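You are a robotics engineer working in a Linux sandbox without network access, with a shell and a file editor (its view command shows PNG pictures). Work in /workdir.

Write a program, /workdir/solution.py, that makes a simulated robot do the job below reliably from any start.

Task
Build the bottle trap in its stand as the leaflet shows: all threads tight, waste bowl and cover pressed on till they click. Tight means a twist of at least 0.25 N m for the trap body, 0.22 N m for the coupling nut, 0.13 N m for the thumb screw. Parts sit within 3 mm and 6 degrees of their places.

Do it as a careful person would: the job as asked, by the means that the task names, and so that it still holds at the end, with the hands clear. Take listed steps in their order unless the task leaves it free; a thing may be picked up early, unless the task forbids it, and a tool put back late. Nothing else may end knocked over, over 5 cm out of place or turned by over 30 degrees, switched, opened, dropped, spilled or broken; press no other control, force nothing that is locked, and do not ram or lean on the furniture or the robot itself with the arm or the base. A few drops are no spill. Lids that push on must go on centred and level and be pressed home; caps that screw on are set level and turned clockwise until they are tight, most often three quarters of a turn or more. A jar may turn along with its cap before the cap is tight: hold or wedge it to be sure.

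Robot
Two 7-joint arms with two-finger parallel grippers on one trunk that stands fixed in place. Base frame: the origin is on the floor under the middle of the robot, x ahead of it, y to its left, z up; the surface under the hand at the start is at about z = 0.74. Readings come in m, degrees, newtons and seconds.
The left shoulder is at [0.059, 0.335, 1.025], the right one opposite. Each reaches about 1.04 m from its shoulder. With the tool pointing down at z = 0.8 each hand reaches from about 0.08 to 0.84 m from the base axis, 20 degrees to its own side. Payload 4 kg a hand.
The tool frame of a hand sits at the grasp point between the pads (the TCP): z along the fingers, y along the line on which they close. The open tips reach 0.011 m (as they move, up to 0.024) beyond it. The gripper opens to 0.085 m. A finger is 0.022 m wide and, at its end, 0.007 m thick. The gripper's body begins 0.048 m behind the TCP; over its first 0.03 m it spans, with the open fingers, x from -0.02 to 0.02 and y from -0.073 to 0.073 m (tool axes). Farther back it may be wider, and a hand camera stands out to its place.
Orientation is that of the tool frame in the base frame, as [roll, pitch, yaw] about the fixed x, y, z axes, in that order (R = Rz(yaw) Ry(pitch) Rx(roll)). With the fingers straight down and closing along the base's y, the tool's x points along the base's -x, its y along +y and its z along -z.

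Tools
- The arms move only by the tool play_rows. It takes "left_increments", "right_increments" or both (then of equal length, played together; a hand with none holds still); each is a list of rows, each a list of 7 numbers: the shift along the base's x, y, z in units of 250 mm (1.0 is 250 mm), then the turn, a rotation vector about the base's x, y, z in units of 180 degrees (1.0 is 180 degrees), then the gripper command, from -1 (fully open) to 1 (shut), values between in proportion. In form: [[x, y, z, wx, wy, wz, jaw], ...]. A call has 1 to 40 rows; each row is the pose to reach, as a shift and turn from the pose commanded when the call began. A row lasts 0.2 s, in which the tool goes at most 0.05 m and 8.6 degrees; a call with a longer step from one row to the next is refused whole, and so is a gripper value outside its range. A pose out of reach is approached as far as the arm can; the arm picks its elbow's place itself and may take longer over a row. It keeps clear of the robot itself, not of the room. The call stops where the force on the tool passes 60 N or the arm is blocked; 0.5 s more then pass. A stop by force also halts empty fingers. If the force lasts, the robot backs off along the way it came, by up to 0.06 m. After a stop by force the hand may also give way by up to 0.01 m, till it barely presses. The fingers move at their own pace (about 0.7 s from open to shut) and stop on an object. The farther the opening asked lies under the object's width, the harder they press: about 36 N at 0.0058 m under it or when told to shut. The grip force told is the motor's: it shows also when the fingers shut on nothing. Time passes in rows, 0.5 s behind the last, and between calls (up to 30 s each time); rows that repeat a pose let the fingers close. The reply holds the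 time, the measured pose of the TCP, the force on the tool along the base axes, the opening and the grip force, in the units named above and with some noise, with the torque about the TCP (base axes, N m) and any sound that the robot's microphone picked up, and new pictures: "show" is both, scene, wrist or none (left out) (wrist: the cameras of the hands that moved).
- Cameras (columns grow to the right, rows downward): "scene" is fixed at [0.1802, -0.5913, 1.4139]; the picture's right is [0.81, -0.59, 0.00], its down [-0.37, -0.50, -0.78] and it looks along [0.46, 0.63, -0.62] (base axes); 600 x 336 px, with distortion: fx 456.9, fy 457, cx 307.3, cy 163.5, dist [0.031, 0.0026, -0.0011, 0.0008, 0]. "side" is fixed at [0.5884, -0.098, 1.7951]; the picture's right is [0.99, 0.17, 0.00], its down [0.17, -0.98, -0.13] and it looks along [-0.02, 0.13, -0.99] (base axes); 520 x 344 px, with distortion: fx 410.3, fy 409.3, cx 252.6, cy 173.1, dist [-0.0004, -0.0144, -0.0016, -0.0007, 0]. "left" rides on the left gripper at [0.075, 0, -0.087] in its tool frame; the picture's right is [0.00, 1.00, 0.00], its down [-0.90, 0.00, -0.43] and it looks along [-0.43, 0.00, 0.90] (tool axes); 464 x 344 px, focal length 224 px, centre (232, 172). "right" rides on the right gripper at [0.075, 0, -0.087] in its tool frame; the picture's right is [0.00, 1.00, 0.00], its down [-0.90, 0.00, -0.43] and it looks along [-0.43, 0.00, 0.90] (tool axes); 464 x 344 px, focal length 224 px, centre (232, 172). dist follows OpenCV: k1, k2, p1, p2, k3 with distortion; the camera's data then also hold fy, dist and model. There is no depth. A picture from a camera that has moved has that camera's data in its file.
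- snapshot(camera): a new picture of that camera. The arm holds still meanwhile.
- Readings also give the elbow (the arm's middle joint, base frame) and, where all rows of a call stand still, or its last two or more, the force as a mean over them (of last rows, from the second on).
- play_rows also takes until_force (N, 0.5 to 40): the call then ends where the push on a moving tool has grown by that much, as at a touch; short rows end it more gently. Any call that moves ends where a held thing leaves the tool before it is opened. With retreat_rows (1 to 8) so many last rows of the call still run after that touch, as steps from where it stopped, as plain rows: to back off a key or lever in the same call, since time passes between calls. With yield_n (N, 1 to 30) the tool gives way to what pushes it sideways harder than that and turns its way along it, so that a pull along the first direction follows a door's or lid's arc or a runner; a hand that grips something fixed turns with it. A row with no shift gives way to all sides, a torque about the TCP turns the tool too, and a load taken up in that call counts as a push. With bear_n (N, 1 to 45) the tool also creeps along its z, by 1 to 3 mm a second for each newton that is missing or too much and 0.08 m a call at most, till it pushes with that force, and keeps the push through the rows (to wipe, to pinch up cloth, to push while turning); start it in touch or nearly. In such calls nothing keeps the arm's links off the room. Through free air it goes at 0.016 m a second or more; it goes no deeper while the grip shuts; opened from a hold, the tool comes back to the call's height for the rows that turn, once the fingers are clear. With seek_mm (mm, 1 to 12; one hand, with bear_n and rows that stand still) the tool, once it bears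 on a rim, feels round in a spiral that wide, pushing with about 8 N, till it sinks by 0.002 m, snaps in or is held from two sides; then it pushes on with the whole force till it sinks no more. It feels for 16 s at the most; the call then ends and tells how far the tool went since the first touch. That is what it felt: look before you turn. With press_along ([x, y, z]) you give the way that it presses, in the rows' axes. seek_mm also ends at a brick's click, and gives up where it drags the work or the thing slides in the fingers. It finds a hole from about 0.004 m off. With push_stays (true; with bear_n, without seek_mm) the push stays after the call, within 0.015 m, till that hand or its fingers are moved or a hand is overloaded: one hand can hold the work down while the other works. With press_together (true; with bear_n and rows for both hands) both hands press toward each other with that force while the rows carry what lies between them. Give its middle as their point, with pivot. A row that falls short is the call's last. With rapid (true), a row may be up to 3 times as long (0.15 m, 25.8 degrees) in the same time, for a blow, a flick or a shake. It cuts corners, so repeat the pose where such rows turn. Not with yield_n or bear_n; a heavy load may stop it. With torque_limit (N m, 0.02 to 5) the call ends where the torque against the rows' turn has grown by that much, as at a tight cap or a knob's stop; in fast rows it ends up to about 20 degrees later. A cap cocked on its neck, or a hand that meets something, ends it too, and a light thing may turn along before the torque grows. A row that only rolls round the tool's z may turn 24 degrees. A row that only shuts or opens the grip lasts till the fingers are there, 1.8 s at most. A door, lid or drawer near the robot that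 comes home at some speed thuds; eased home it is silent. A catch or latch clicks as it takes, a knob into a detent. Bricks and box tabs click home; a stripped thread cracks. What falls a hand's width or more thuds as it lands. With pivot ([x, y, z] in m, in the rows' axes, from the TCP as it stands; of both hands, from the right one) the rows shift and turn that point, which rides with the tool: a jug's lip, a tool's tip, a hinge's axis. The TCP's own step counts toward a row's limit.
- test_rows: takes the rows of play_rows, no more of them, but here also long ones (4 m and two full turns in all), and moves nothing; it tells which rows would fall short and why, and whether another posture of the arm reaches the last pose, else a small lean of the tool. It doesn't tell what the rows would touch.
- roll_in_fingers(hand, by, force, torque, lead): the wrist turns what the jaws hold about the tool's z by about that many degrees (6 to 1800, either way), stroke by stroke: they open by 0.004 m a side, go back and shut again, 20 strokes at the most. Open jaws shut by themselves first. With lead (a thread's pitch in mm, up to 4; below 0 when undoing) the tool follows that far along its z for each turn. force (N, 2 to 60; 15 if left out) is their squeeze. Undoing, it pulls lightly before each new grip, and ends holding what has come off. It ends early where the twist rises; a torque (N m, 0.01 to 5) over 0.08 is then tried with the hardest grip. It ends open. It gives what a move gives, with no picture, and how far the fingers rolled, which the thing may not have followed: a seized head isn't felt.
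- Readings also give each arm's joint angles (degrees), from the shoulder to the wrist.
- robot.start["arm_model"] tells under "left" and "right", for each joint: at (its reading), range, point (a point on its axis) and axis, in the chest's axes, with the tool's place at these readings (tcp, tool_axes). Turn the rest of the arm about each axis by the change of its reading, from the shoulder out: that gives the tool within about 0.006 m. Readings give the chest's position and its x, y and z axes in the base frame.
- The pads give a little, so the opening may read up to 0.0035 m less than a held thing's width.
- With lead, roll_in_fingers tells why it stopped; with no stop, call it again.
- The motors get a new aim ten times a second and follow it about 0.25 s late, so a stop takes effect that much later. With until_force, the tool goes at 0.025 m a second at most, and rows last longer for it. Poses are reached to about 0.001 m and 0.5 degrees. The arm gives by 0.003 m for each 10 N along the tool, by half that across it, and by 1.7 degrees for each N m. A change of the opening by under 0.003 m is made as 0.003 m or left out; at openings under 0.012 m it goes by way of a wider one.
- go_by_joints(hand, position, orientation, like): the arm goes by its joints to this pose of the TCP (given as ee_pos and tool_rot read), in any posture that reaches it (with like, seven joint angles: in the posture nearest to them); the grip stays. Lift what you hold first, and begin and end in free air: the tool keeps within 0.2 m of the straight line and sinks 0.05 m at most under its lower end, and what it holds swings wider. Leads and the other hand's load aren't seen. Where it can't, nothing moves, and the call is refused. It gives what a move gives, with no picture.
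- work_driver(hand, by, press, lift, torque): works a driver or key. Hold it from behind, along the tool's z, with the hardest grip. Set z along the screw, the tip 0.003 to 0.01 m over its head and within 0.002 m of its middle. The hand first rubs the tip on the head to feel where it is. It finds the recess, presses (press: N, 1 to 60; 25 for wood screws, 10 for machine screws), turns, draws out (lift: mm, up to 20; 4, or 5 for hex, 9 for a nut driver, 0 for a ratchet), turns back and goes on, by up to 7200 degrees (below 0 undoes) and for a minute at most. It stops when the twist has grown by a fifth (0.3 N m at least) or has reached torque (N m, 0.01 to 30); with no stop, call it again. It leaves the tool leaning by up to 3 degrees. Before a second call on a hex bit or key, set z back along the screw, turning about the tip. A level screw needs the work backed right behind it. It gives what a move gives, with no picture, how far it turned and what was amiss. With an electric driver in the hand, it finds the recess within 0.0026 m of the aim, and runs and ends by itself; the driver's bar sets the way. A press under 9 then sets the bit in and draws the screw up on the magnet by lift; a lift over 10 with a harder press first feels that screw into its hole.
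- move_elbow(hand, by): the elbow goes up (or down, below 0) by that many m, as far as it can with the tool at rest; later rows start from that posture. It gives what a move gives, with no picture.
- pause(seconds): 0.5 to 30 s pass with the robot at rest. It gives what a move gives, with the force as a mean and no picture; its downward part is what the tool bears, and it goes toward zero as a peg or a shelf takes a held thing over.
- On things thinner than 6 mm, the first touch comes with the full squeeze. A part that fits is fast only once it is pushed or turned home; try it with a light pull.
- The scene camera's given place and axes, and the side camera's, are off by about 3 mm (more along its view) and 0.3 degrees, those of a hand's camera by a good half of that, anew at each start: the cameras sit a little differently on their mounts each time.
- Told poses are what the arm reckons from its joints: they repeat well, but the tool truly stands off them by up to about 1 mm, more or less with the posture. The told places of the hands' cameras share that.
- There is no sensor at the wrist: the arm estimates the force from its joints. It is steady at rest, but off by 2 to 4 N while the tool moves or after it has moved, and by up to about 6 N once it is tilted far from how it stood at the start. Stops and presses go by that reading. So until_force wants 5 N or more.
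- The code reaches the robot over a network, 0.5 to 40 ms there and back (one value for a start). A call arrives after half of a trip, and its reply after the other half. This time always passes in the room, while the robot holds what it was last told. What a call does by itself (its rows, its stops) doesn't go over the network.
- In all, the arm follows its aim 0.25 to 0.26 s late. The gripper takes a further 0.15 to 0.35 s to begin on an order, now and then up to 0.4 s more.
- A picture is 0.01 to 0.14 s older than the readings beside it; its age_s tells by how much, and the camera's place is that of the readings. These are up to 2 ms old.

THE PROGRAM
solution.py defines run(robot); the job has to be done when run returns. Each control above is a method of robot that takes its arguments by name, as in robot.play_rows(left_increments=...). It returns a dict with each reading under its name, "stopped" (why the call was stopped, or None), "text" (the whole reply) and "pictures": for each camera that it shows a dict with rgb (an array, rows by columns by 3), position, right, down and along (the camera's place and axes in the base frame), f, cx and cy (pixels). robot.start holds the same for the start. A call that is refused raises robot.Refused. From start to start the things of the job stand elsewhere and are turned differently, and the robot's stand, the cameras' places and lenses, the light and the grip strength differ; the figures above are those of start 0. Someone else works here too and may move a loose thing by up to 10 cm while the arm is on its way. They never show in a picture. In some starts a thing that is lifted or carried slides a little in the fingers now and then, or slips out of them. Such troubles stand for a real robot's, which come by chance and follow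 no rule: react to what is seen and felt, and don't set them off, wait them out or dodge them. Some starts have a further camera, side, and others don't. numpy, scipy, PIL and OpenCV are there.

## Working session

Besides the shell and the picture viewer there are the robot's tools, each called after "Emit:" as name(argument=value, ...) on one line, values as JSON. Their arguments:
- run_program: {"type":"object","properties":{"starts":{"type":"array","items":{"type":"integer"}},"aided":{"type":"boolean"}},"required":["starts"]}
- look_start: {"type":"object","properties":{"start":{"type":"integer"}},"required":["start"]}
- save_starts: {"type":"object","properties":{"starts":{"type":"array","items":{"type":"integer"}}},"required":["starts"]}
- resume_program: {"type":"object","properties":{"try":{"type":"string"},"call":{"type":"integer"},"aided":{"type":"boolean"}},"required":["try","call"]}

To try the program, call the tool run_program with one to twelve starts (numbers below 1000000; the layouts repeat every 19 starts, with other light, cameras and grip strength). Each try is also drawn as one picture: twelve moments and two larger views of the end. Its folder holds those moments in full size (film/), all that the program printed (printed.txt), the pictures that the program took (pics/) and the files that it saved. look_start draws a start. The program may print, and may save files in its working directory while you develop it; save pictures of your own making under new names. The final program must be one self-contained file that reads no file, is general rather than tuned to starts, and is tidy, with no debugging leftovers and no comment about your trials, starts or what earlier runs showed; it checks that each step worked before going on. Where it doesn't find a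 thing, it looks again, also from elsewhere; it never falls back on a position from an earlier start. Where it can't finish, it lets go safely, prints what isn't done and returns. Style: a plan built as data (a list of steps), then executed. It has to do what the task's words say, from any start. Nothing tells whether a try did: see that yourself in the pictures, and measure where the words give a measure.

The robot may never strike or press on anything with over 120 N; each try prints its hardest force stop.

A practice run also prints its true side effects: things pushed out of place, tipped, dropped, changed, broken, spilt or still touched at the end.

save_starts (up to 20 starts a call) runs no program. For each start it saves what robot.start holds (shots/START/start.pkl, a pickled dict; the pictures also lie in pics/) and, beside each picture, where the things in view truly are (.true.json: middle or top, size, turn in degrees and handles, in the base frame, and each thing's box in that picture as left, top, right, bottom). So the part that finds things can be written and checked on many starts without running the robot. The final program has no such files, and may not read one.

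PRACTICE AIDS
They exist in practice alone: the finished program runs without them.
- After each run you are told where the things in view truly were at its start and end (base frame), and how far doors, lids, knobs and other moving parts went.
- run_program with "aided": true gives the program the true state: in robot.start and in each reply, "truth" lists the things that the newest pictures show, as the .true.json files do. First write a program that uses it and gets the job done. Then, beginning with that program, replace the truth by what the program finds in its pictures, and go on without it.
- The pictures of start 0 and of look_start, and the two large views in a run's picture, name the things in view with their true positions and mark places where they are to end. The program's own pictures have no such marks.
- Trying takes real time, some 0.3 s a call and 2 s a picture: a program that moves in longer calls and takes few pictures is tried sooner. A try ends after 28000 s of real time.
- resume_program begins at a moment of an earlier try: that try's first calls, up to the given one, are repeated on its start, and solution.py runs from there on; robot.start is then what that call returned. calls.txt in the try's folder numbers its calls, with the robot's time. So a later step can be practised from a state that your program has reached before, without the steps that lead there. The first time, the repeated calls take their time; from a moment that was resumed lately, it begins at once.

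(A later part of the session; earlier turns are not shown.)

Emit:
run_program(starts=[120,121,122,123,124,125,126,127,128,129])

```text
start 120: the program ran to its end; ended at 1837 s after 1306 calls; force stops 0; side effects: none; picture: runs/069_start120/film.png
truly, at the start (base frame, m): trap cup middle [0.47, 0.108, 0.785], turned -178.0 degrees; hair sieve middle [0.485, 0.178, 0.78], turned -89.0 degrees; cup seal middle [0.641, 0.181, 0.765], turned -90.0 degrees; dip pipe middle [0.551, 0.271, 0.819], turned -90.0 degrees; pipe washer middle [0.461, 0.271, 0.766], turned -90.0 degrees; slip ring middle [0.461, 0.356, 0.765], turned -90.0 degrees; waste gasket middle [0.551, -0.079, 0.765], turned -90.0 degrees; fibre washer middle [0.641, -0.079, 0.765], turned -90.0 degrees; waste strainer middle [0.453, -0.262, 0.765], turned 142.0 degrees; trap body middle [0.678, 0.332, 0.78], turned -40.0 degrees; coupling nut middle [0.545, 0.341, 0.77], turned -105.0 degrees; waste bowl middle [0.461, -0.079, 0.78], turned -90.0 degrees; thumb screw middle [0.483, -0.022, 0.765], turned 23.0 degrees; waste cover middle [0.652, -0.206, 0.765], turned -125.0 degrees; trap parts board middle [0.546, 0.051, 0.759], turned -90.0 degrees; trap stand middle [0.586, 0.051, 0.773], turned -90.0 degrees
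truly, at the end (base frame, m): trap cup middle [0.587, 0.051, 0.805], turned 147.0 degrees; hair sieve middle [0.588, 0.05, 0.819], turned -165.0 degrees; cup seal middle [0.587, 0.052, 0.818], turned -105.0 degrees; dip pipe middle [0.587, 0.051, 0.888], turned 177.0 degrees; pipe washer middle [0.587, 0.051, 0.903], turned -139.0 degrees; slip ring middle [0.587, 0.05, 0.909], turned -128.0 degrees; waste gasket middle [0.587, 0.051, 0.976], turned -104.0 degrees; fibre washer middle [0.587, 0.051, 0.981], turned -81.0 degrees; waste strainer middle [0.587, 0.051, 0.976], turned -152.0 degrees; trap body middle [0.588, 0.031, 0.859], turned -89.0 degrees; coupling nut middle [0.587, 0.051, 0.901], turned 173.0 degrees; waste bowl middle [0.587, 0.051, 0.958], turned -136.0 degrees; thumb screw middle [0.587, 0.051, 0.979], turned 107.0 degrees; waste cover middle [0.587, 0.051, 0.999], turned -52.0 degrees; brown mailer left front ear middle [0.419, -0.511, 0.741], turned to -0.0 degrees (shut 90.0, open 0.0); cup divider middle [0.593, 0.684, 0.806], turned -90.0 degrees
truly, parts that move: brown mailer left front ear turns from 90 (shut) to 0 (open) degrees: -0 at the start, -0 to -0 on the way, -0 at the end; brown mailer left wall top turns from 90 (shut) to 0 (open) degrees: 0 at the start, 0 to 0 on the way, 0 at the end; brown mailer front wall turns from 90 (shut) to 0 (open) degrees: 0 at the start, 0 to 0 on the way, 0 at the end; brown mailer left inner wall turns from 90 (shut) to 0 (open) degrees: 0 at the start, 0 to 0 on the way, 0 at the end; brown mailer left outer wall turns from 90 (shut) to 0 (open) degrees: -0 at the start, -0 to -0 on the way, -0 at the end
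The bottle trap is built.

start 121: the program ran to its end; ended at 1594 s after 1187 calls; force stops 0; side effects: none; picture: runs/069_start121/film.png
truly, at the start (base frame, m): trap cup middle [0.461, 0.131, 0.785], turned -90.0 degrees; hair sieve middle [0.46, 0.032, 0.78], turned -23.0 degrees; cup seal middle [0.641, 0.131, 0.765], turned -90.0 degrees; dip pipe middle [0.551, 0.221, 0.819], turned -90.0 degrees; pipe washer middle [0.461, 0.221, 0.766], turned -90.0 degrees; slip ring middle [0.461, 0.306, 0.765], turned -90.0 degrees; waste gasket middle [0.551, -0.129, 0.765], turned -90.0 degrees; fibre washer middle [0.641, -0.129, 0.765], turned -90.0 degrees; waste strainer middle [0.478, -0.285, 0.765], turned -161.0 degrees; trap body middle [0.641, 0.241, 0.794], turned 90.0 degrees; coupling nut middle [0.544, 0.335, 0.77], turned 14.0 degrees; waste bowl middle [0.461, -0.129, 0.78], turned -90.0 degrees; thumb screw middle [0.492, -0.203, 0.765], turned -143.0 degrees; waste cover middle [0.59, -0.21, 0.765], turned 71.0 degrees; trap stand middle [0.586, 0.001, 0.773], turned -90.0 degrees; trap parts board middle [0.546, 0.001, 0.759], turned -90.0 degrees
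truly, at the end (base frame, m): trap cup middle [0.588, 0.001, 0.805], turned -150.0 degrees; hair sieve middle [0.588, 0.001, 0.819], turned -80.0 degrees; cup seal middle [0.589, 0.002, 0.818], turned -105.0 degrees; dip pipe middle [0.588, 0.002, 0.888], turned -164.0 degrees; pipe washer middle [0.588, 0.001, 0.903], turned -142.0 degrees; slip ring middle [0.588, 0.002, 0.909], turned 119.0 degrees; waste gasket middle [0.588, 0.002, 0.976], turned -94.0 degrees; fibre washer middle [0.588, 0.002, 0.981], turned -94.0 degrees; waste strainer middle [0.588, 0.002, 0.976], turned -94.0 degrees; trap body middle [0.59, -0.019, 0.859], turned -85.0 degrees; coupling nut middle [0.588, 0.001, 0.901], turned -89.0 degrees; waste bowl middle [0.588, 0.002, 0.958], turned -28.0 degrees; thumb screw middle [0.588, 0.002, 0.979], turned 156.0 degrees; waste cover middle [0.588, 0.002, 0.999], turned 145.0 degrees; cup divider middle [0.593, 0.634, 0.806], turned -90.0 degrees; brown mailer left front ear middle [0.419, -0.561, 0.741], turned to -0.0 degrees (shut 90.0, open 0.0)
truly, parts that move: brown mailer left inner wall turns from 90 (shut) to 0 (open) degrees: 0 at the start, 0 to 0 on the way, 0 at the end; brown mailer left wall top turns from 90 (shut) to 0 (open) degrees: 0 at the start, 0 to 0 on the way, 0 at the end; brown mailer left front ear turns from 90 (shut) to 0 (open) degrees: -0 at the start, -0 to -0 on the way, -0 at the end; brown mailer left outer wall turns from 90 (shut) to 0 (open) degrees: -0 at the start, -0 to -0 on the way, -0 at the end
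The bottle trap is built.

start 122: the program ran to its end; ended at 1781 s after 1287 calls; force stops 0; side effects: none; picture: runs/069_start122/film.png
truly, at the start (base frame, m): trap cup middle [0.557, -0.099, 0.785], turned -154.0 degrees; hair sieve middle [0.666, 0.048, 0.78], turned 123.0 degrees; cup seal middle [0.741, 0.031, 0.765], turned -90.0 degrees; dip pipe middle [0.621, 0.14, 0.819], turned -90.0 degrees; pipe washer middle [0.561, 0.121, 0.766], turned -90.0 degrees; slip ring middle [0.561, 0.206, 0.765], turned -90.0 degrees; waste gasket middle [0.651, -0.229, 0.765], turned -90.0 degrees; fibre washer middle [0.741, -0.229, 0.765], turned -90.0 degrees; waste strainer middle [0.599, -0.383, 0.765], turned -127.0 degrees; trap body middle [0.734, 0.189, 0.781], turned -107.0 degrees; coupling nut middle [0.651, 0.206, 0.77], turned -90.0 degrees; waste bowl middle [0.561, -0.229, 0.78], turned -90.0 degrees; thumb screw middle [0.704, -0.317, 0.765], turned 70.0 degrees; waste cover middle [0.778, -0.372, 0.765], turned -140.0 degrees; trap parts board middle [0.646, -0.099, 0.759], turned -90.0 degrees; trap stand middle [0.686, -0.099, 0.773], turned -90.0 degrees
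truly, at the end (base frame, m): trap cup middle [0.688, -0.098, 0.805], turned -93.0 degrees; hair sieve middle [0.688, -0.098, 0.819], turned 150.0 degrees; cup seal middle [0.688, -0.098, 0.818], turned -14.0 degrees; dip pipe middle [0.688, -0.098, 0.888], turned -62.0 degrees; pipe washer middle [0.688, -0.098, 0.903], turned -79.0 degrees; slip ring middle [0.688, -0.098, 0.909], turned -64.0 degrees; waste gasket middle [0.688, -0.099, 0.976], turned -109.0 degrees; fibre washer middle [0.688, -0.098, 0.981], turned -109.0 degrees; waste strainer middle [0.688, -0.098, 0.976], turned -72.0 degrees; trap body middle [0.689, -0.118, 0.859], turned -88.0 degrees; coupling nut middle [0.688, -0.098, 0.901], turned -122.0 degrees; waste bowl middle [0.688, -0.098, 0.958], turned -30.0 degrees; thumb screw middle [0.688, -0.098, 0.979], turned 103.0 degrees; waste cover middle [0.688, -0.098, 0.999], turned -67.0 degrees; brown mailer left front ear middle [0.52, -0.661, 0.741], turned to -0.0 degrees (shut 90.0, open 0.0); cup divider middle [0.693, 0.534, 0.806], turned -90.0 degrees
truly, parts that move: brown mailer left inner wall turns from 90 (shut) to 0 (open) degrees: 0 at the start, 0 to 0 on the way, 0 at the end; brown mailer left front ear turns from 90 (shut) to 0 (open) degrees: -0 at the start, -0 to -0 on the way, -0 at the end
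The bottle trap is built.

start 123: the program ran to its end; ended at 1576 s after 1168 calls; force stops 0; side effects: none; picture: runs/069_start123/film.png
truly, at the start (base frame, m): trap cup middle [0.461, 0.131, 0.785], turned -90.0 degrees; hair sieve middle [0.454, 0.034, 0.78], turned -23.0 degrees; cup seal middle [0.641, 0.131, 0.765], turned -90.0 degrees; dip pipe middle [0.63, 0.334, 0.819], turned 134.0 degrees; pipe washer middle [0.461, 0.221, 0.766], turned -90.0 degrees; slip ring middle [0.461, 0.306, 0.765], turned -90.0 degrees; waste gasket middle [0.551, -0.129, 0.765], turned -90.0 degrees; fibre washer middle [0.641, -0.129, 0.765], turned -90.0 degrees; waste strainer middle [0.477, -0.217, 0.765], turned 134.0 degrees; trap body middle [0.641, 0.241, 0.794], turned 90.0 degrees; coupling nut middle [0.551, 0.306, 0.77], turned -90.0 degrees; waste bowl middle [0.459, -0.087, 0.78], turned -21.0 degrees; thumb screw middle [0.586, -0.302, 0.765], turned -118.0 degrees; waste cover middle [0.652, -0.279, 0.765], turned 11.0 degrees; trap stand middle [0.586, 0.001, 0.773], turned -90.0 degrees; trap parts board middle [0.546, 0.001, 0.759], turned -90.0 degrees
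truly, at the end (base frame, m): trap cup middle [0.588, 0.0, 0.805], turned -151.0 degrees; hair sieve middle [0.588, 0.0, 0.819], turned -74.0 degrees; cup seal middle [0.589, 0.0, 0.818], turned -125.0 degrees; dip pipe middle [0.588, 0.0, 0.888], turned 37.0 degrees; pipe washer middle [0.588, 0.0, 0.903], turned -146.0 degrees; slip ring middle [0.588, 0.0, 0.909], turned -108.0 degrees; waste gasket middle [0.589, 0.001, 0.976], turned -98.0 degrees; fibre washer middle [0.589, 0.0, 0.981], turned -98.0 degrees; waste strainer middle [0.588, 0.0, 0.976], turned -175.0 degrees; trap body middle [0.59, -0.02, 0.859], turned -85.0 degrees; coupling nut middle [0.588, 0.0, 0.901], turned 170.0 degrees; waste bowl middle [0.588, 0.0, 0.958], turned 39.0 degrees; thumb screw middle [0.588, 0.0, 0.979], turned 59.0 degrees; waste cover middle [0.588, 0.0, 0.999], turned 100.0 degrees; cup divider middle [0.593, 0.634, 0.806], turned -90.0 degrees; brown mailer left front ear middle [0.42, -0.561, 0.741], turned to -0.0 degrees (shut 90.0, open 0.0)
truly, parts that move: brown mailer left inner wall turns from 90 (shut) to 0 (open) degrees: 0 at the start, 0 to 0 on the way, 0 at the end; brown mailer left wall top turns from 90 (shut) to 0 (open) degrees: 0 at the start, 0 to 0 on the way, 0 at the end; brown mailer left front ear turns from 90 (shut) to 0 (open) degrees: -0 at the start, -0 to -0 on the way, -0 at the end; brown mailer left outer wall turns from 90 (shut) to 0 (open) degrees: -0 at the start, -0 to -0 on the way, -0 at the end
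The bottle trap is built.

start 124: the program ran to its end; ended at 2009 s after 1345 calls; force stops 0; side effects: none; picture: runs/069_start124/film.png
truly, at the start (base frame, m): trap cup middle [0.517, 0.127, 0.785], turned -2.0 degrees; hair sieve middle [0.601, 0.181, 0.78], turned -90.0 degrees; cup seal middle [0.691, 0.181, 0.765], turned -90.0 degrees; dip pipe middle [0.601, 0.271, 0.819], turned -90.0 degrees; pipe washer middle [0.511, 0.271, 0.766], turned -90.0 degrees; slip ring middle [0.511, 0.356, 0.765], turned -90.0 degrees; waste gasket middle [0.601, -0.079, 0.765], turned -90.0 degrees; fibre washer middle [0.691, -0.079, 0.765], turned -90.0 degrees; waste strainer middle [0.505, -0.223, 0.765], turned 92.0 degrees; trap body middle [0.715, 0.309, 0.781], turned 63.0 degrees; coupling nut middle [0.577, 0.384, 0.77], turned 5.0 degrees; waste bowl middle [0.511, -0.079, 0.78], turned -90.0 degrees; thumb screw middle [0.606, -0.271, 0.765], turned 38.0 degrees; waste cover middle [0.723, -0.255, 0.765], turned 38.0 degrees; trap stand middle [0.636, 0.051, 0.773], turned -90.0 degrees; trap parts board middle [0.596, 0.051, 0.759], turned -90.0 degrees
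truly, at the end (base frame, m): trap cup middle [0.638, 0.051, 0.805], turned -91.0 degrees; hair sieve middle [0.638, 0.05, 0.819], turned -135.0 degrees; cup seal middle [0.638, 0.051, 0.818], turned -111.0 degrees; dip pipe middle [0.638, 0.051, 0.888], turned -176.0 degrees; pipe washer middle [0.638, 0.051, 0.903], turned -140.0 degrees; slip ring middle [0.638, 0.051, 0.909], turned 115.0 degrees; waste gasket middle [0.638, 0.051, 0.976], turned -107.0 degrees; fibre washer middle [0.638, 0.051, 0.981], turned -107.0 degrees; waste strainer middle [0.638, 0.051, 0.976], turned 29.0 degrees; trap body middle [0.639, 0.031, 0.859], turned -86.0 degrees; coupling nut middle [0.638, 0.051, 0.901], turned -100.0 degrees; waste bowl middle [0.638, 0.051, 0.958], turned -134.0 degrees; thumb screw middle [0.638, 0.051, 0.979], turned 110.0 degrees; waste cover middle [0.638, 0.051, 0.999], turned 82.0 degrees; brown mailer left front ear middle [0.47, -0.511, 0.741], turned to -0.0 degrees (shut 90.0, open 0.0); brown mailer front wall middle [0.469, -0.627, 0.741], turned to 0.0 degrees (shut 90.0, open 0.0)
truly, parts that move: brown mailer left front ear turns from 90 (shut) to 0 (open) degrees: -0 at the start, -0 to -0 on the way, -0 at the end; brown mailer left wall top turns from 90 (shut) to 0 (open) degrees: 0 at the start, 0 to 0 on the way, 0 at the end; brown mailer front wall turns from 90 (shut) to 0 (open) degrees: 0 at the start, 0 to 0 on the way, 0 at the end; brown mailer left inner wall turns from 90 (shut) to 0 (open) degrees: 0 at the start, 0 to 0 on the way, 0 at the end; brown mailer left outer wall turns from 90 (shut) to 0 (open) degrees: -0 at the start, -0 to -0 on the way, -0 at the end
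The bottle trap is built.

start 125: the program ran to its end; ended at 1720 s after 1223 calls; force stops 0; side effects: none; picture: runs/069_start125/film.png
truly, at the start (base frame, m): trap cup middle [0.511, 0.081, 0.785], turned -90.0 degrees; hair sieve middle [0.513, -0.009, 0.78], turned 91.0 degrees; cup seal middle [0.691, 0.081, 0.765], turned -90.0 degrees; dip pipe middle [0.719, 0.259, 0.819], turned -106.0 degrees; pipe washer middle [0.511, 0.171, 0.766], turned -90.0 degrees; slip ring middle [0.511, 0.256, 0.765], turned -90.0 degrees; waste gasket middle [0.601, -0.179, 0.765], turned -90.0 degrees; fibre washer middle [0.691, -0.179, 0.765], turned -90.0 degrees; waste strainer middle [0.514, -0.335, 0.765], turned -65.0 degrees; trap body middle [0.695, 0.187, 0.781], turned 175.0 degrees; coupling nut middle [0.587, 0.249, 0.77], turned -57.0 degrees; waste bowl middle [0.696, -0.363, 0.78], turned -54.0 degrees; thumb screw middle [0.637, -0.235, 0.765], turned 30.0 degrees; waste cover middle [0.691, -0.269, 0.765], turned -90.0 degrees; trap stand middle [0.636, -0.049, 0.773], turned -90.0 degrees; trap parts board middle [0.596, -0.049, 0.759], turned -90.0 degrees
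truly, at the end (base frame, m): trap cup middle [0.637, -0.048, 0.805], turned -31.0 degrees; hair sieve middle [0.638, -0.047, 0.819], turned 150.0 degrees; cup seal middle [0.637, -0.047, 0.818], turned -121.0 degrees; dip pipe middle [0.638, -0.048, 0.888], turned -160.0 degrees; pipe washer middle [0.638, -0.048, 0.903], turned -70.0 degrees; slip ring middle [0.638, -0.047, 0.909], turned -108.0 degrees; waste gasket middle [0.638, -0.048, 0.976], turned -91.0 degrees; fibre washer middle [0.638, -0.048, 0.981], turned -91.0 degrees; waste strainer middle [0.637, -0.048, 0.976], turned 8.0 degrees; trap body middle [0.639, -0.068, 0.859], turned -85.0 degrees; coupling nut middle [0.637, -0.048, 0.901], turned -130.0 degrees; waste bowl middle [0.638, -0.048, 0.958], turned 37.0 degrees; thumb screw middle [0.638, -0.048, 0.979], turned 77.0 degrees; waste cover middle [0.638, -0.048, 0.999], turned 0.0 degrees; cup divider middle [0.643, 0.584, 0.806], turned -90.0 degrees; brown mailer left front ear middle [0.47, -0.611, 0.741], turned to -0.0 degrees (shut 90.0, open 0.0)
truly, parts that move: brown mailer left inner wall turns from 90 (shut) to 0 (open) degrees: 0 at the start, 0 to 0 on the way, 0 at the end; brown mailer left front ear turns from 90 (shut) to 0 (open) degrees: -0 at the start, -0 to -0 on the way, -0 at the end; brown mailer left wall top turns from 90 (shut) to 0 (open) degrees: 0 at the start, 0 to 0 on the way, 0 at the end
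The bottle trap is built.

start 126: the program ran to its end; ended at 1525 s after 1171 calls; force stops 0; side effects: none; picture: runs/069_start126/film.png
truly, at the start (base frame, m): trap cup middle [0.462, 0.019, 0.785], turned -7.0 degrees; hair sieve middle [0.544, 0.178, 0.78], turned 141.0 degrees; cup seal middle [0.641, 0.131, 0.765], turned -90.0 degrees; dip pipe middle [0.546, 0.275, 0.819], turned 95.0 degrees; pipe washer middle [0.461, 0.221, 0.766], turned -90.0 degrees; slip ring middle [0.461, 0.306, 0.765], turned -90.0 degrees; waste gasket middle [0.551, -0.129, 0.765], turned -90.0 degrees; fibre washer middle [0.641, -0.129, 0.765], turned -90.0 degrees; waste strainer middle [0.459, -0.14, 0.765], turned -69.0 degrees; trap body middle [0.641, 0.241, 0.794], turned 90.0 degrees; coupling nut middle [0.577, 0.351, 0.77], turned 151.0 degrees; waste bowl middle [0.555, -0.309, 0.78], turned -48.0 degrees; thumb screw middle [0.461, -0.277, 0.765], turned -174.0 degrees; waste cover middle [0.676, -0.279, 0.765], turned -78.0 degrees; trap stand middle [0.586, 0.001, 0.773], turned -90.0 degrees; trap parts board middle [0.546, 0.001, 0.759], turned -90.0 degrees
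truly, at the end (base frame, m): trap cup middle [0.588, 0.001, 0.805], turned -32.0 degrees; hair sieve middle [0.588, 0.001, 0.819], turned 85.0 degrees; cup seal middle [0.588, 0.001, 0.818], turned -122.0 degrees; dip pipe middle [0.588, 0.001, 0.888], turned 0.0 degrees; pipe washer middle [0.589, 0.001, 0.903], turned -134.0 degrees; slip ring middle [0.589, 0.001, 0.909], turned -126.0 degrees; waste gasket middle [0.588, 0.001, 0.976], turned -28.0 degrees; fibre washer middle [0.588, 0.001, 0.981], turned -96.0 degrees; waste strainer middle [0.588, 0.001, 0.976], turned -35.0 degrees; trap body middle [0.589, -0.019, 0.859], turned -88.0 degrees; coupling nut middle [0.588, 0.001, 0.901], turned 43.0 degrees; waste bowl middle [0.588, 0.001, 0.958], turned 40.0 degrees; thumb screw middle [0.588, 0.001, 0.979], turned 80.0 degrees; waste cover middle [0.588, 0.001, 0.999], turned 11.0 degrees; brown mailer left front ear middle [0.42, -0.561, 0.741], turned to -0.0 degrees (shut 90.0, open 0.0); brown mailer left outer wall middle [0.509, -0.552, 0.741], turned to -0.0 degrees (shut 90.0, open 0.0)
truly, parts that move: brown mailer left inner wall turns from 90 (shut) to 0 (open) degrees: 0 at the start, 0 to 0 on the way, 0 at the end; brown mailer left wall top turns from 90 (shut) to 0 (open) degrees: 0 at the start, 0 to 0 on the way, 0 at the end; brown mailer left front ear turns from 90 (shut) to 0 (open) degrees: -0 at the start, -0 to -0 on the way, -0 at the end; brown mailer left outer wall turns from 90 (shut) to 0 (open) degrees: -0 at the start, -0 to -0 on the way, -0 at the end
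The bottle trap is built.

start 127: the program ran to its end; ended at 2036 s after 1403 calls; force stops 0; side effects: none; picture: runs/069_start127/film.png
truly, at the start (base frame, m): trap cup middle [0.535, 0.136, 0.785], turned -71.0 degrees; hair sieve middle [0.479, -0.103, 0.78], turned 95.0 degrees; cup seal middle [0.641, 0.131, 0.765], turned -90.0 degrees; dip pipe middle [0.539, 0.261, 0.819], turned -54.0 degrees; pipe washer middle [0.461, 0.221, 0.766], turned -90.0 degrees; slip ring middle [0.461, 0.306, 0.765], turned -90.0 degrees; waste gasket middle [0.551, -0.129, 0.765], turned -90.0 degrees; fibre washer middle [0.641, -0.129, 0.765], turned -90.0 degrees; waste strainer middle [0.461, -0.219, 0.765], turned -90.0 degrees; trap body middle [0.648, 0.246, 0.781], turned -43.0 degrees; coupling nut middle [0.459, 0.01, 0.77], turned -56.0 degrees; waste bowl middle [0.488, -0.313, 0.78], turned 171.0 degrees; thumb screw middle [0.632, -0.282, 0.765], turned -109.0 degrees; waste cover middle [0.641, -0.219, 0.765], turned -90.0 degrees; trap stand middle [0.586, 0.001, 0.773], turned -90.0 degrees; trap parts board middle [0.546, 0.001, 0.759], turned -90.0 degrees
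truly, at the end (base frame, m): trap cup middle [0.586, 0.002, 0.805], turned -152.0 degrees; hair sieve middle [0.587, 0.002, 0.819], turned 153.0 degrees; cup seal middle [0.586, 0.002, 0.818], turned -107.0 degrees; dip pipe middle [0.586, 0.002, 0.888], turned -150.0 degrees; pipe washer middle [0.586, 0.002, 0.903], turned -126.0 degrees; slip ring middle [0.586, 0.001, 0.909], turned -129.0 degrees; waste gasket middle [0.585, 0.001, 0.976], turned -99.0 degrees; fibre washer middle [0.587, 0.001, 0.981], turned -94.0 degrees; waste strainer middle [0.586, 0.002, 0.976], turned -34.0 degrees; trap body middle [0.585, -0.019, 0.859], turned -93.0 degrees; coupling nut middle [0.586, 0.002, 0.901], turned -28.0 degrees; waste bowl middle [0.586, 0.002, 0.958], turned -99.0 degrees; thumb screw middle [0.586, 0.001, 0.979], turned 27.0 degrees; waste cover middle [0.586, 0.001, 0.999], turned -16.0 degrees; cup divider middle [0.593, 0.634, 0.806], turned -90.0 degrees; brown mailer left front ear middle [0.42, -0.561, 0.741], turned to -0.0 degrees (shut 90.0, open 0.0)
truly, parts that move: brown mailer left inner wall turns from 90 (shut) to 0 (open) degrees: 0 at the start, 0 to 0 on the way, 0 at the end; brown mailer left wall top turns from 90 (shut) to 0 (open) degrees: 0 at the start, 0 to 0 on the way, 0 at the end; brown mailer left front ear turns from 90 (shut) to 0 (open) degrees: -0 at the start, -0 to -0 on the way, -0 at the end; brown mailer left outer wall turns from 90 (shut) to 0 (open) degrees: -0 at the start, -0 to -0 on the way, -0 at the end
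The bottle trap is built.

start 128: the program ran to its end; ended at 1893 s after 1344 calls; force stops 0; side effects: none; picture: runs/069_start128/film.png
truly, at the start (base frame, m): trap cup middle [0.454, 0.097, 0.785], turned -19.0 degrees; hair sieve middle [0.551, 0.131, 0.78], turned -90.0 degrees; cup seal middle [0.641, 0.131, 0.765], turned -90.0 degrees; dip pipe middle [0.619, 0.227, 0.819], turned 167.0 degrees; pipe washer middle [0.461, 0.221, 0.766], turned -90.0 degrees; slip ring middle [0.461, 0.306, 0.765], turned -90.0 degrees; waste gasket middle [0.551, -0.129, 0.765], turned -90.0 degrees; fibre washer middle [0.641, -0.129, 0.765], turned -90.0 degrees; waste strainer middle [0.675, -0.225, 0.765], turned -99.0 degrees; trap body middle [0.682, 0.349, 0.777], turned 21.0 degrees; coupling nut middle [0.557, 0.347, 0.77], turned 91.0 degrees; waste bowl middle [0.461, -0.129, 0.78], turned -90.0 degrees; thumb screw middle [0.491, -0.285, 0.765], turned -33.0 degrees; waste cover middle [0.559, -0.315, 0.765], turned 27.0 degrees; trap stand middle [0.586, 0.001, 0.773], turned -90.0 degrees; trap parts board middle [0.546, 0.001, 0.759], turned -90.0 degrees
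truly, at the end (base frame, m): trap cup middle [0.586, 0.001, 0.805], turned -92.0 degrees; hair sieve middle [0.586, 0.0, 0.819], turned -160.0 degrees; cup seal middle [0.585, 0.001, 0.818], turned -106.0 degrees; dip pipe middle [0.585, 0.001, 0.888], turned 73.0 degrees; pipe washer middle [0.585, 0.001, 0.903], turned -138.0 degrees; slip ring middle [0.585, 0.0, 0.909], turned -127.0 degrees; waste gasket middle [0.585, 0.001, 0.976], turned -96.0 degrees; fibre washer middle [0.586, 0.001, 0.981], turned -94.0 degrees; waste strainer middle [0.585, 0.001, 0.976], turned -46.0 degrees; trap body middle [0.587, -0.019, 0.859], turned -87.0 degrees; coupling nut middle [0.586, 0.001, 0.901], turned 0.0 degrees; waste bowl middle [0.585, 0.001, 0.958], turned -30.0 degrees; thumb screw middle [0.585, 0.001, 0.979], turned 60.0 degrees; waste cover middle [0.585, 0.001, 0.999], turned 117.0 degrees; cup divider middle [0.593, 0.634, 0.806], turned -90.0 degrees; brown mailer left front ear middle [0.419, -0.561, 0.741], turned to -0.0 degrees (shut 90.0, open 0.0)
truly, parts that move: brown mailer left inner wall turns from 90 (shut) to 0 (open) degrees: 0 at the start, 0 to 0 on the way, 0 at the end; brown mailer left wall top turns from 90 (shut) to 0 (open) degrees: 0 at the start, 0 to 0 on the way, 0 at the end; brown mailer left front ear turns from 90 (shut) to 0 (open) degrees: -0 at the start, -0 to -0 on the way, -0 at the end; brown mailer left outer wall turns from 90 (shut) to 0 (open) degrees: -0 at the start, -0 to -0 on the way, -0 at the end
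The bottle trap is built.

start 129: the program ran to its end; ended at 1738 s after 1294 calls; force stops 0; side effects: none; picture: runs/069_start129/film.png
truly, at the start (base frame, m): trap cup middle [0.461, 0.081, 0.785], turned -90.0 degrees; hair sieve middle [0.545, 0.116, 0.78], turned -60.0 degrees; cup seal middle [0.641, 0.081, 0.765], turned -90.0 degrees; dip pipe middle [0.454, -0.037, 0.819], turned 178.0 degrees; pipe washer middle [0.461, 0.171, 0.766], turned -90.0 degrees; slip ring middle [0.461, 0.256, 0.765], turned -90.0 degrees; waste gasket middle [0.551, -0.179, 0.765], turned -90.0 degrees; fibre washer middle [0.641, -0.179, 0.765], turned -90.0 degrees; waste strainer middle [0.49, -0.359, 0.765], turned -153.0 degrees; trap body middle [0.644, 0.208, 0.781], turned 67.0 degrees; coupling nut middle [0.551, 0.256, 0.77], turned -90.0 degrees; waste bowl middle [0.458, -0.138, 0.78], turned -27.0 degrees; thumb screw middle [0.517, -0.291, 0.765], turned 56.0 degrees; waste cover middle [0.624, -0.317, 0.765], turned -123.0 degrees; fudge box middle [0.596, -0.462, 0.749], turned -3.0 degrees; trap stand middle [0.586, -0.049, 0.773], turned -90.0 degrees
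truly, at the end (base frame, m): trap cup middle [0.586, -0.047, 0.805], turned -150.0 degrees; hair sieve middle [0.586, -0.047, 0.819], turned -124.0 degrees; cup seal middle [0.585, -0.048, 0.818], turned -151.0 degrees; dip pipe middle [0.586, -0.047, 0.888], turned -135.0 degrees; pipe washer middle [0.586, -0.047, 0.903], turned -118.0 degrees; slip ring middle [0.586, -0.047, 0.909], turned -107.0 degrees; waste gasket middle [0.586, -0.047, 0.976], turned -93.0 degrees; fibre washer middle [0.586, -0.047, 0.981], turned 45.0 degrees; waste strainer middle [0.586, -0.047, 0.976], turned -95.0 degrees; trap body middle [0.587, -0.067, 0.859], turned -87.0 degrees; coupling nut middle [0.586, -0.047, 0.901], turned -177.0 degrees; waste bowl middle [0.586, -0.047, 0.958], turned 33.0 degrees; thumb screw middle [0.586, -0.047, 0.979], turned 115.0 degrees; waste cover middle [0.586, -0.047, 0.999], turned -34.0 degrees; cup divider middle [0.593, 0.584, 0.806], turned -90.0 degrees; brown mailer left front ear middle [0.42, -0.611, 0.741], turned to -0.0 degrees (shut 90.0, open 0.0)
truly, parts that move: brown mailer left inner wall turns from 90 (shut) to 0 (open) degrees: 0 at the start, 0 to 0 on the way, 0 at the end; brown mailer left wall top turns from 90 (shut) to 0 (open) degrees: 0 at the start, 0 to 0 on the way, 0 at the end; brown mailer left front ear turns from 90 (shut) to 0 (open) degrees: -0 at the start, -0 to -0 on the way, -0 at the end
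The bottle trap is built.
```

View /workdir/runs/069_start127/film.png

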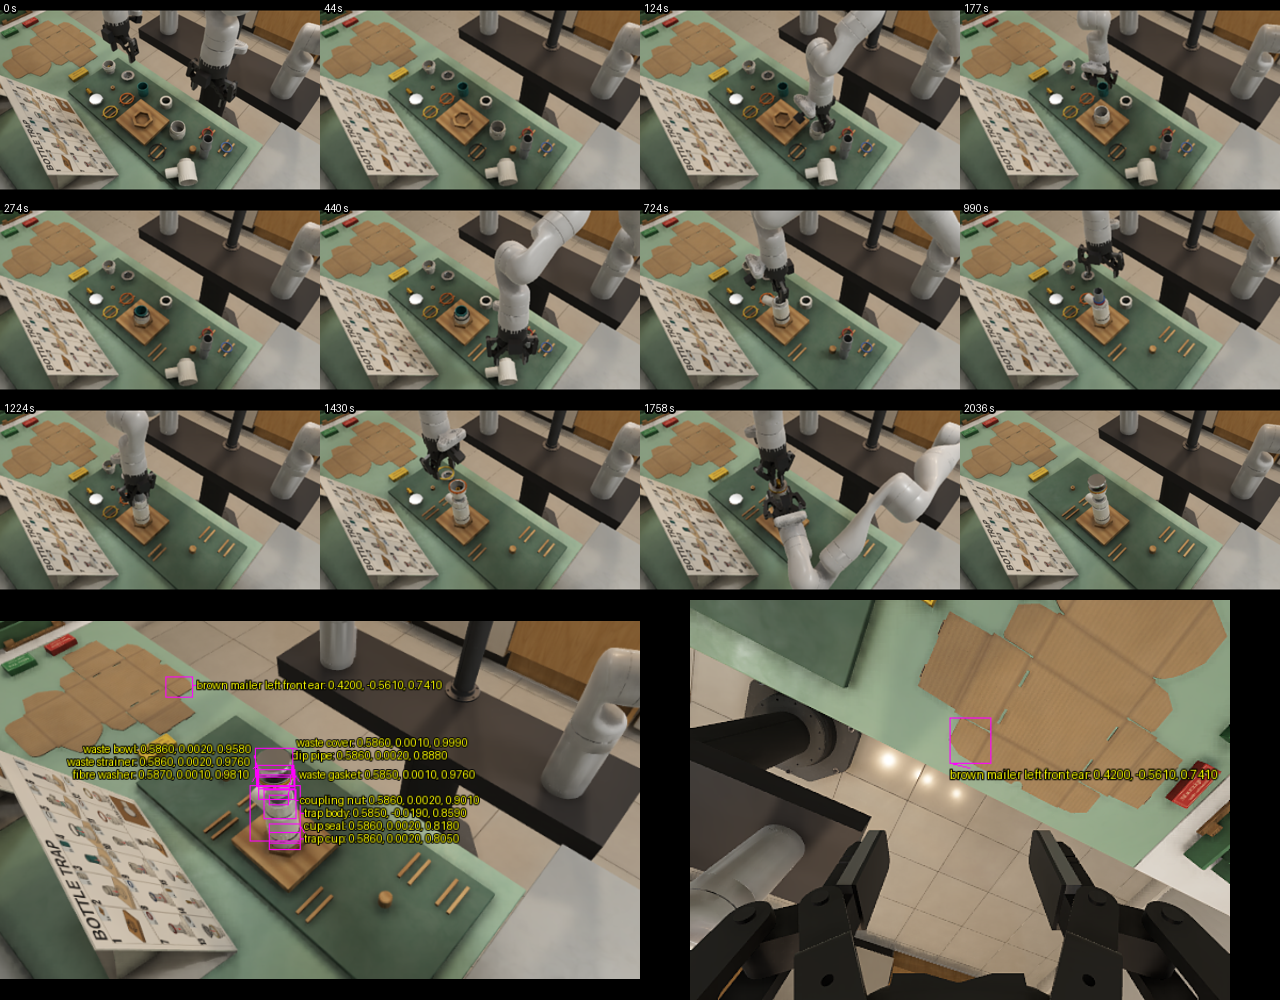

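```bash
cd /workdir && ls runs/069_start127; ls runs/069_start127/pics | head -5; ls runs/069_start127/pics | wc -l; cut -d' ' -f4- runs/069_start127/calls.txt | sort | uniq -c; cat runs/069_start127/pics/$(ls runs/069_start127/pics | grep json | sed -n 30p) | head -c 600; echo; for d in runs/069*; do echo $d $(grep -c snapshot $d/calls.txt) $(grep -c roll_in $d/calls.txt); done
```

```text
calls.txt
film
film.png
pics
printed.txt
solution.py
000_left.json
000_left.png
000_right.json
000_right.png
000_scene.json
282
     33 move_elbow
    149 pause
   1081 play_rows
      3 roll_in_fingers
    137 snapshot
{"position": [0.5877, 0.0218, 1.1191], "right": [1.0, -0.0036, 0.0], "down": [-0.0032, -0.9008, 0.4343], "along": [-0.0015, -0.4343, -0.9008], "f": 224.1, "cx": 232.0, "cy": 172.0, "age_s": 0.05}
runs/069_start120 113 3
runs/069_start121 94 3
runs/069_start122 110 3
runs/069_start123 94 3
runs/069_start124 119 3
runs/069_start125 101 3
runs/069_start126 94 3
runs/069_start127 137 3
runs/069_start128 120 3
runs/069_start129 113 3
```

```bash
cd /workdir; md5sum solution.py final_v1.py; wc -l solution.py; ls; ls -d */ | head -50
```

```text
63869875ea36ff6a207bfebb43519c40  solution.py
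63869875ea36ff6a207bfebb43519c40  final_v1.py
2206 solution.py
__pycache__
cs.py
cut.sh
dev.py
devlib.py
dimfit.py
e1.py
ed1.py
ed2.py
edit.py
ex.sh
final_v1.py
geo.py
gv.py
held.py
lg.sh
lib.py
log.py
log.txt
mc.py
mc1.txt
mc2.py
mc2.txt
mcd.py
mk.sh
mk2.sh
mk3.sh
mk4.sh
mkfinal.sh
mont.py
o0.txt
o1.txt
old
par.sh
pics
q.py
q2.py
q3.py
q4.py
q5.py
runs
s1.py
shots
show.py
sm.sh
solution.py
src
src_bak1
src_bak10
src_bak11
src_bak2
src_bak3
src_bak4
src_bak5
src_bak6
src_bak7
src_bak8
src_bak9
start0
t11.py
t12.py
tab.py
u1.py
u11.py
u12.py
u13.py
u14.py
u15.py
u16.py
u2.py
u3.py
u4.py
u5.py
u6.py
u8.py
u9.py
v
vis0.py
w1.py
w2.py
w3.py
w4.py
y0.py
y1.py
y2.py
y3.py
y4.py
y5.py
y6.py
__pycache__/
old/
pics/
runs/
shots/
src/
src_bak1/
src_bak10/
src_bak11/
src_bak2/
src_bak3/
src_bak4/
src_bak5/
src_bak6/
src_bak7/
src_bak8/
src_bak9/
start0/
v/
```

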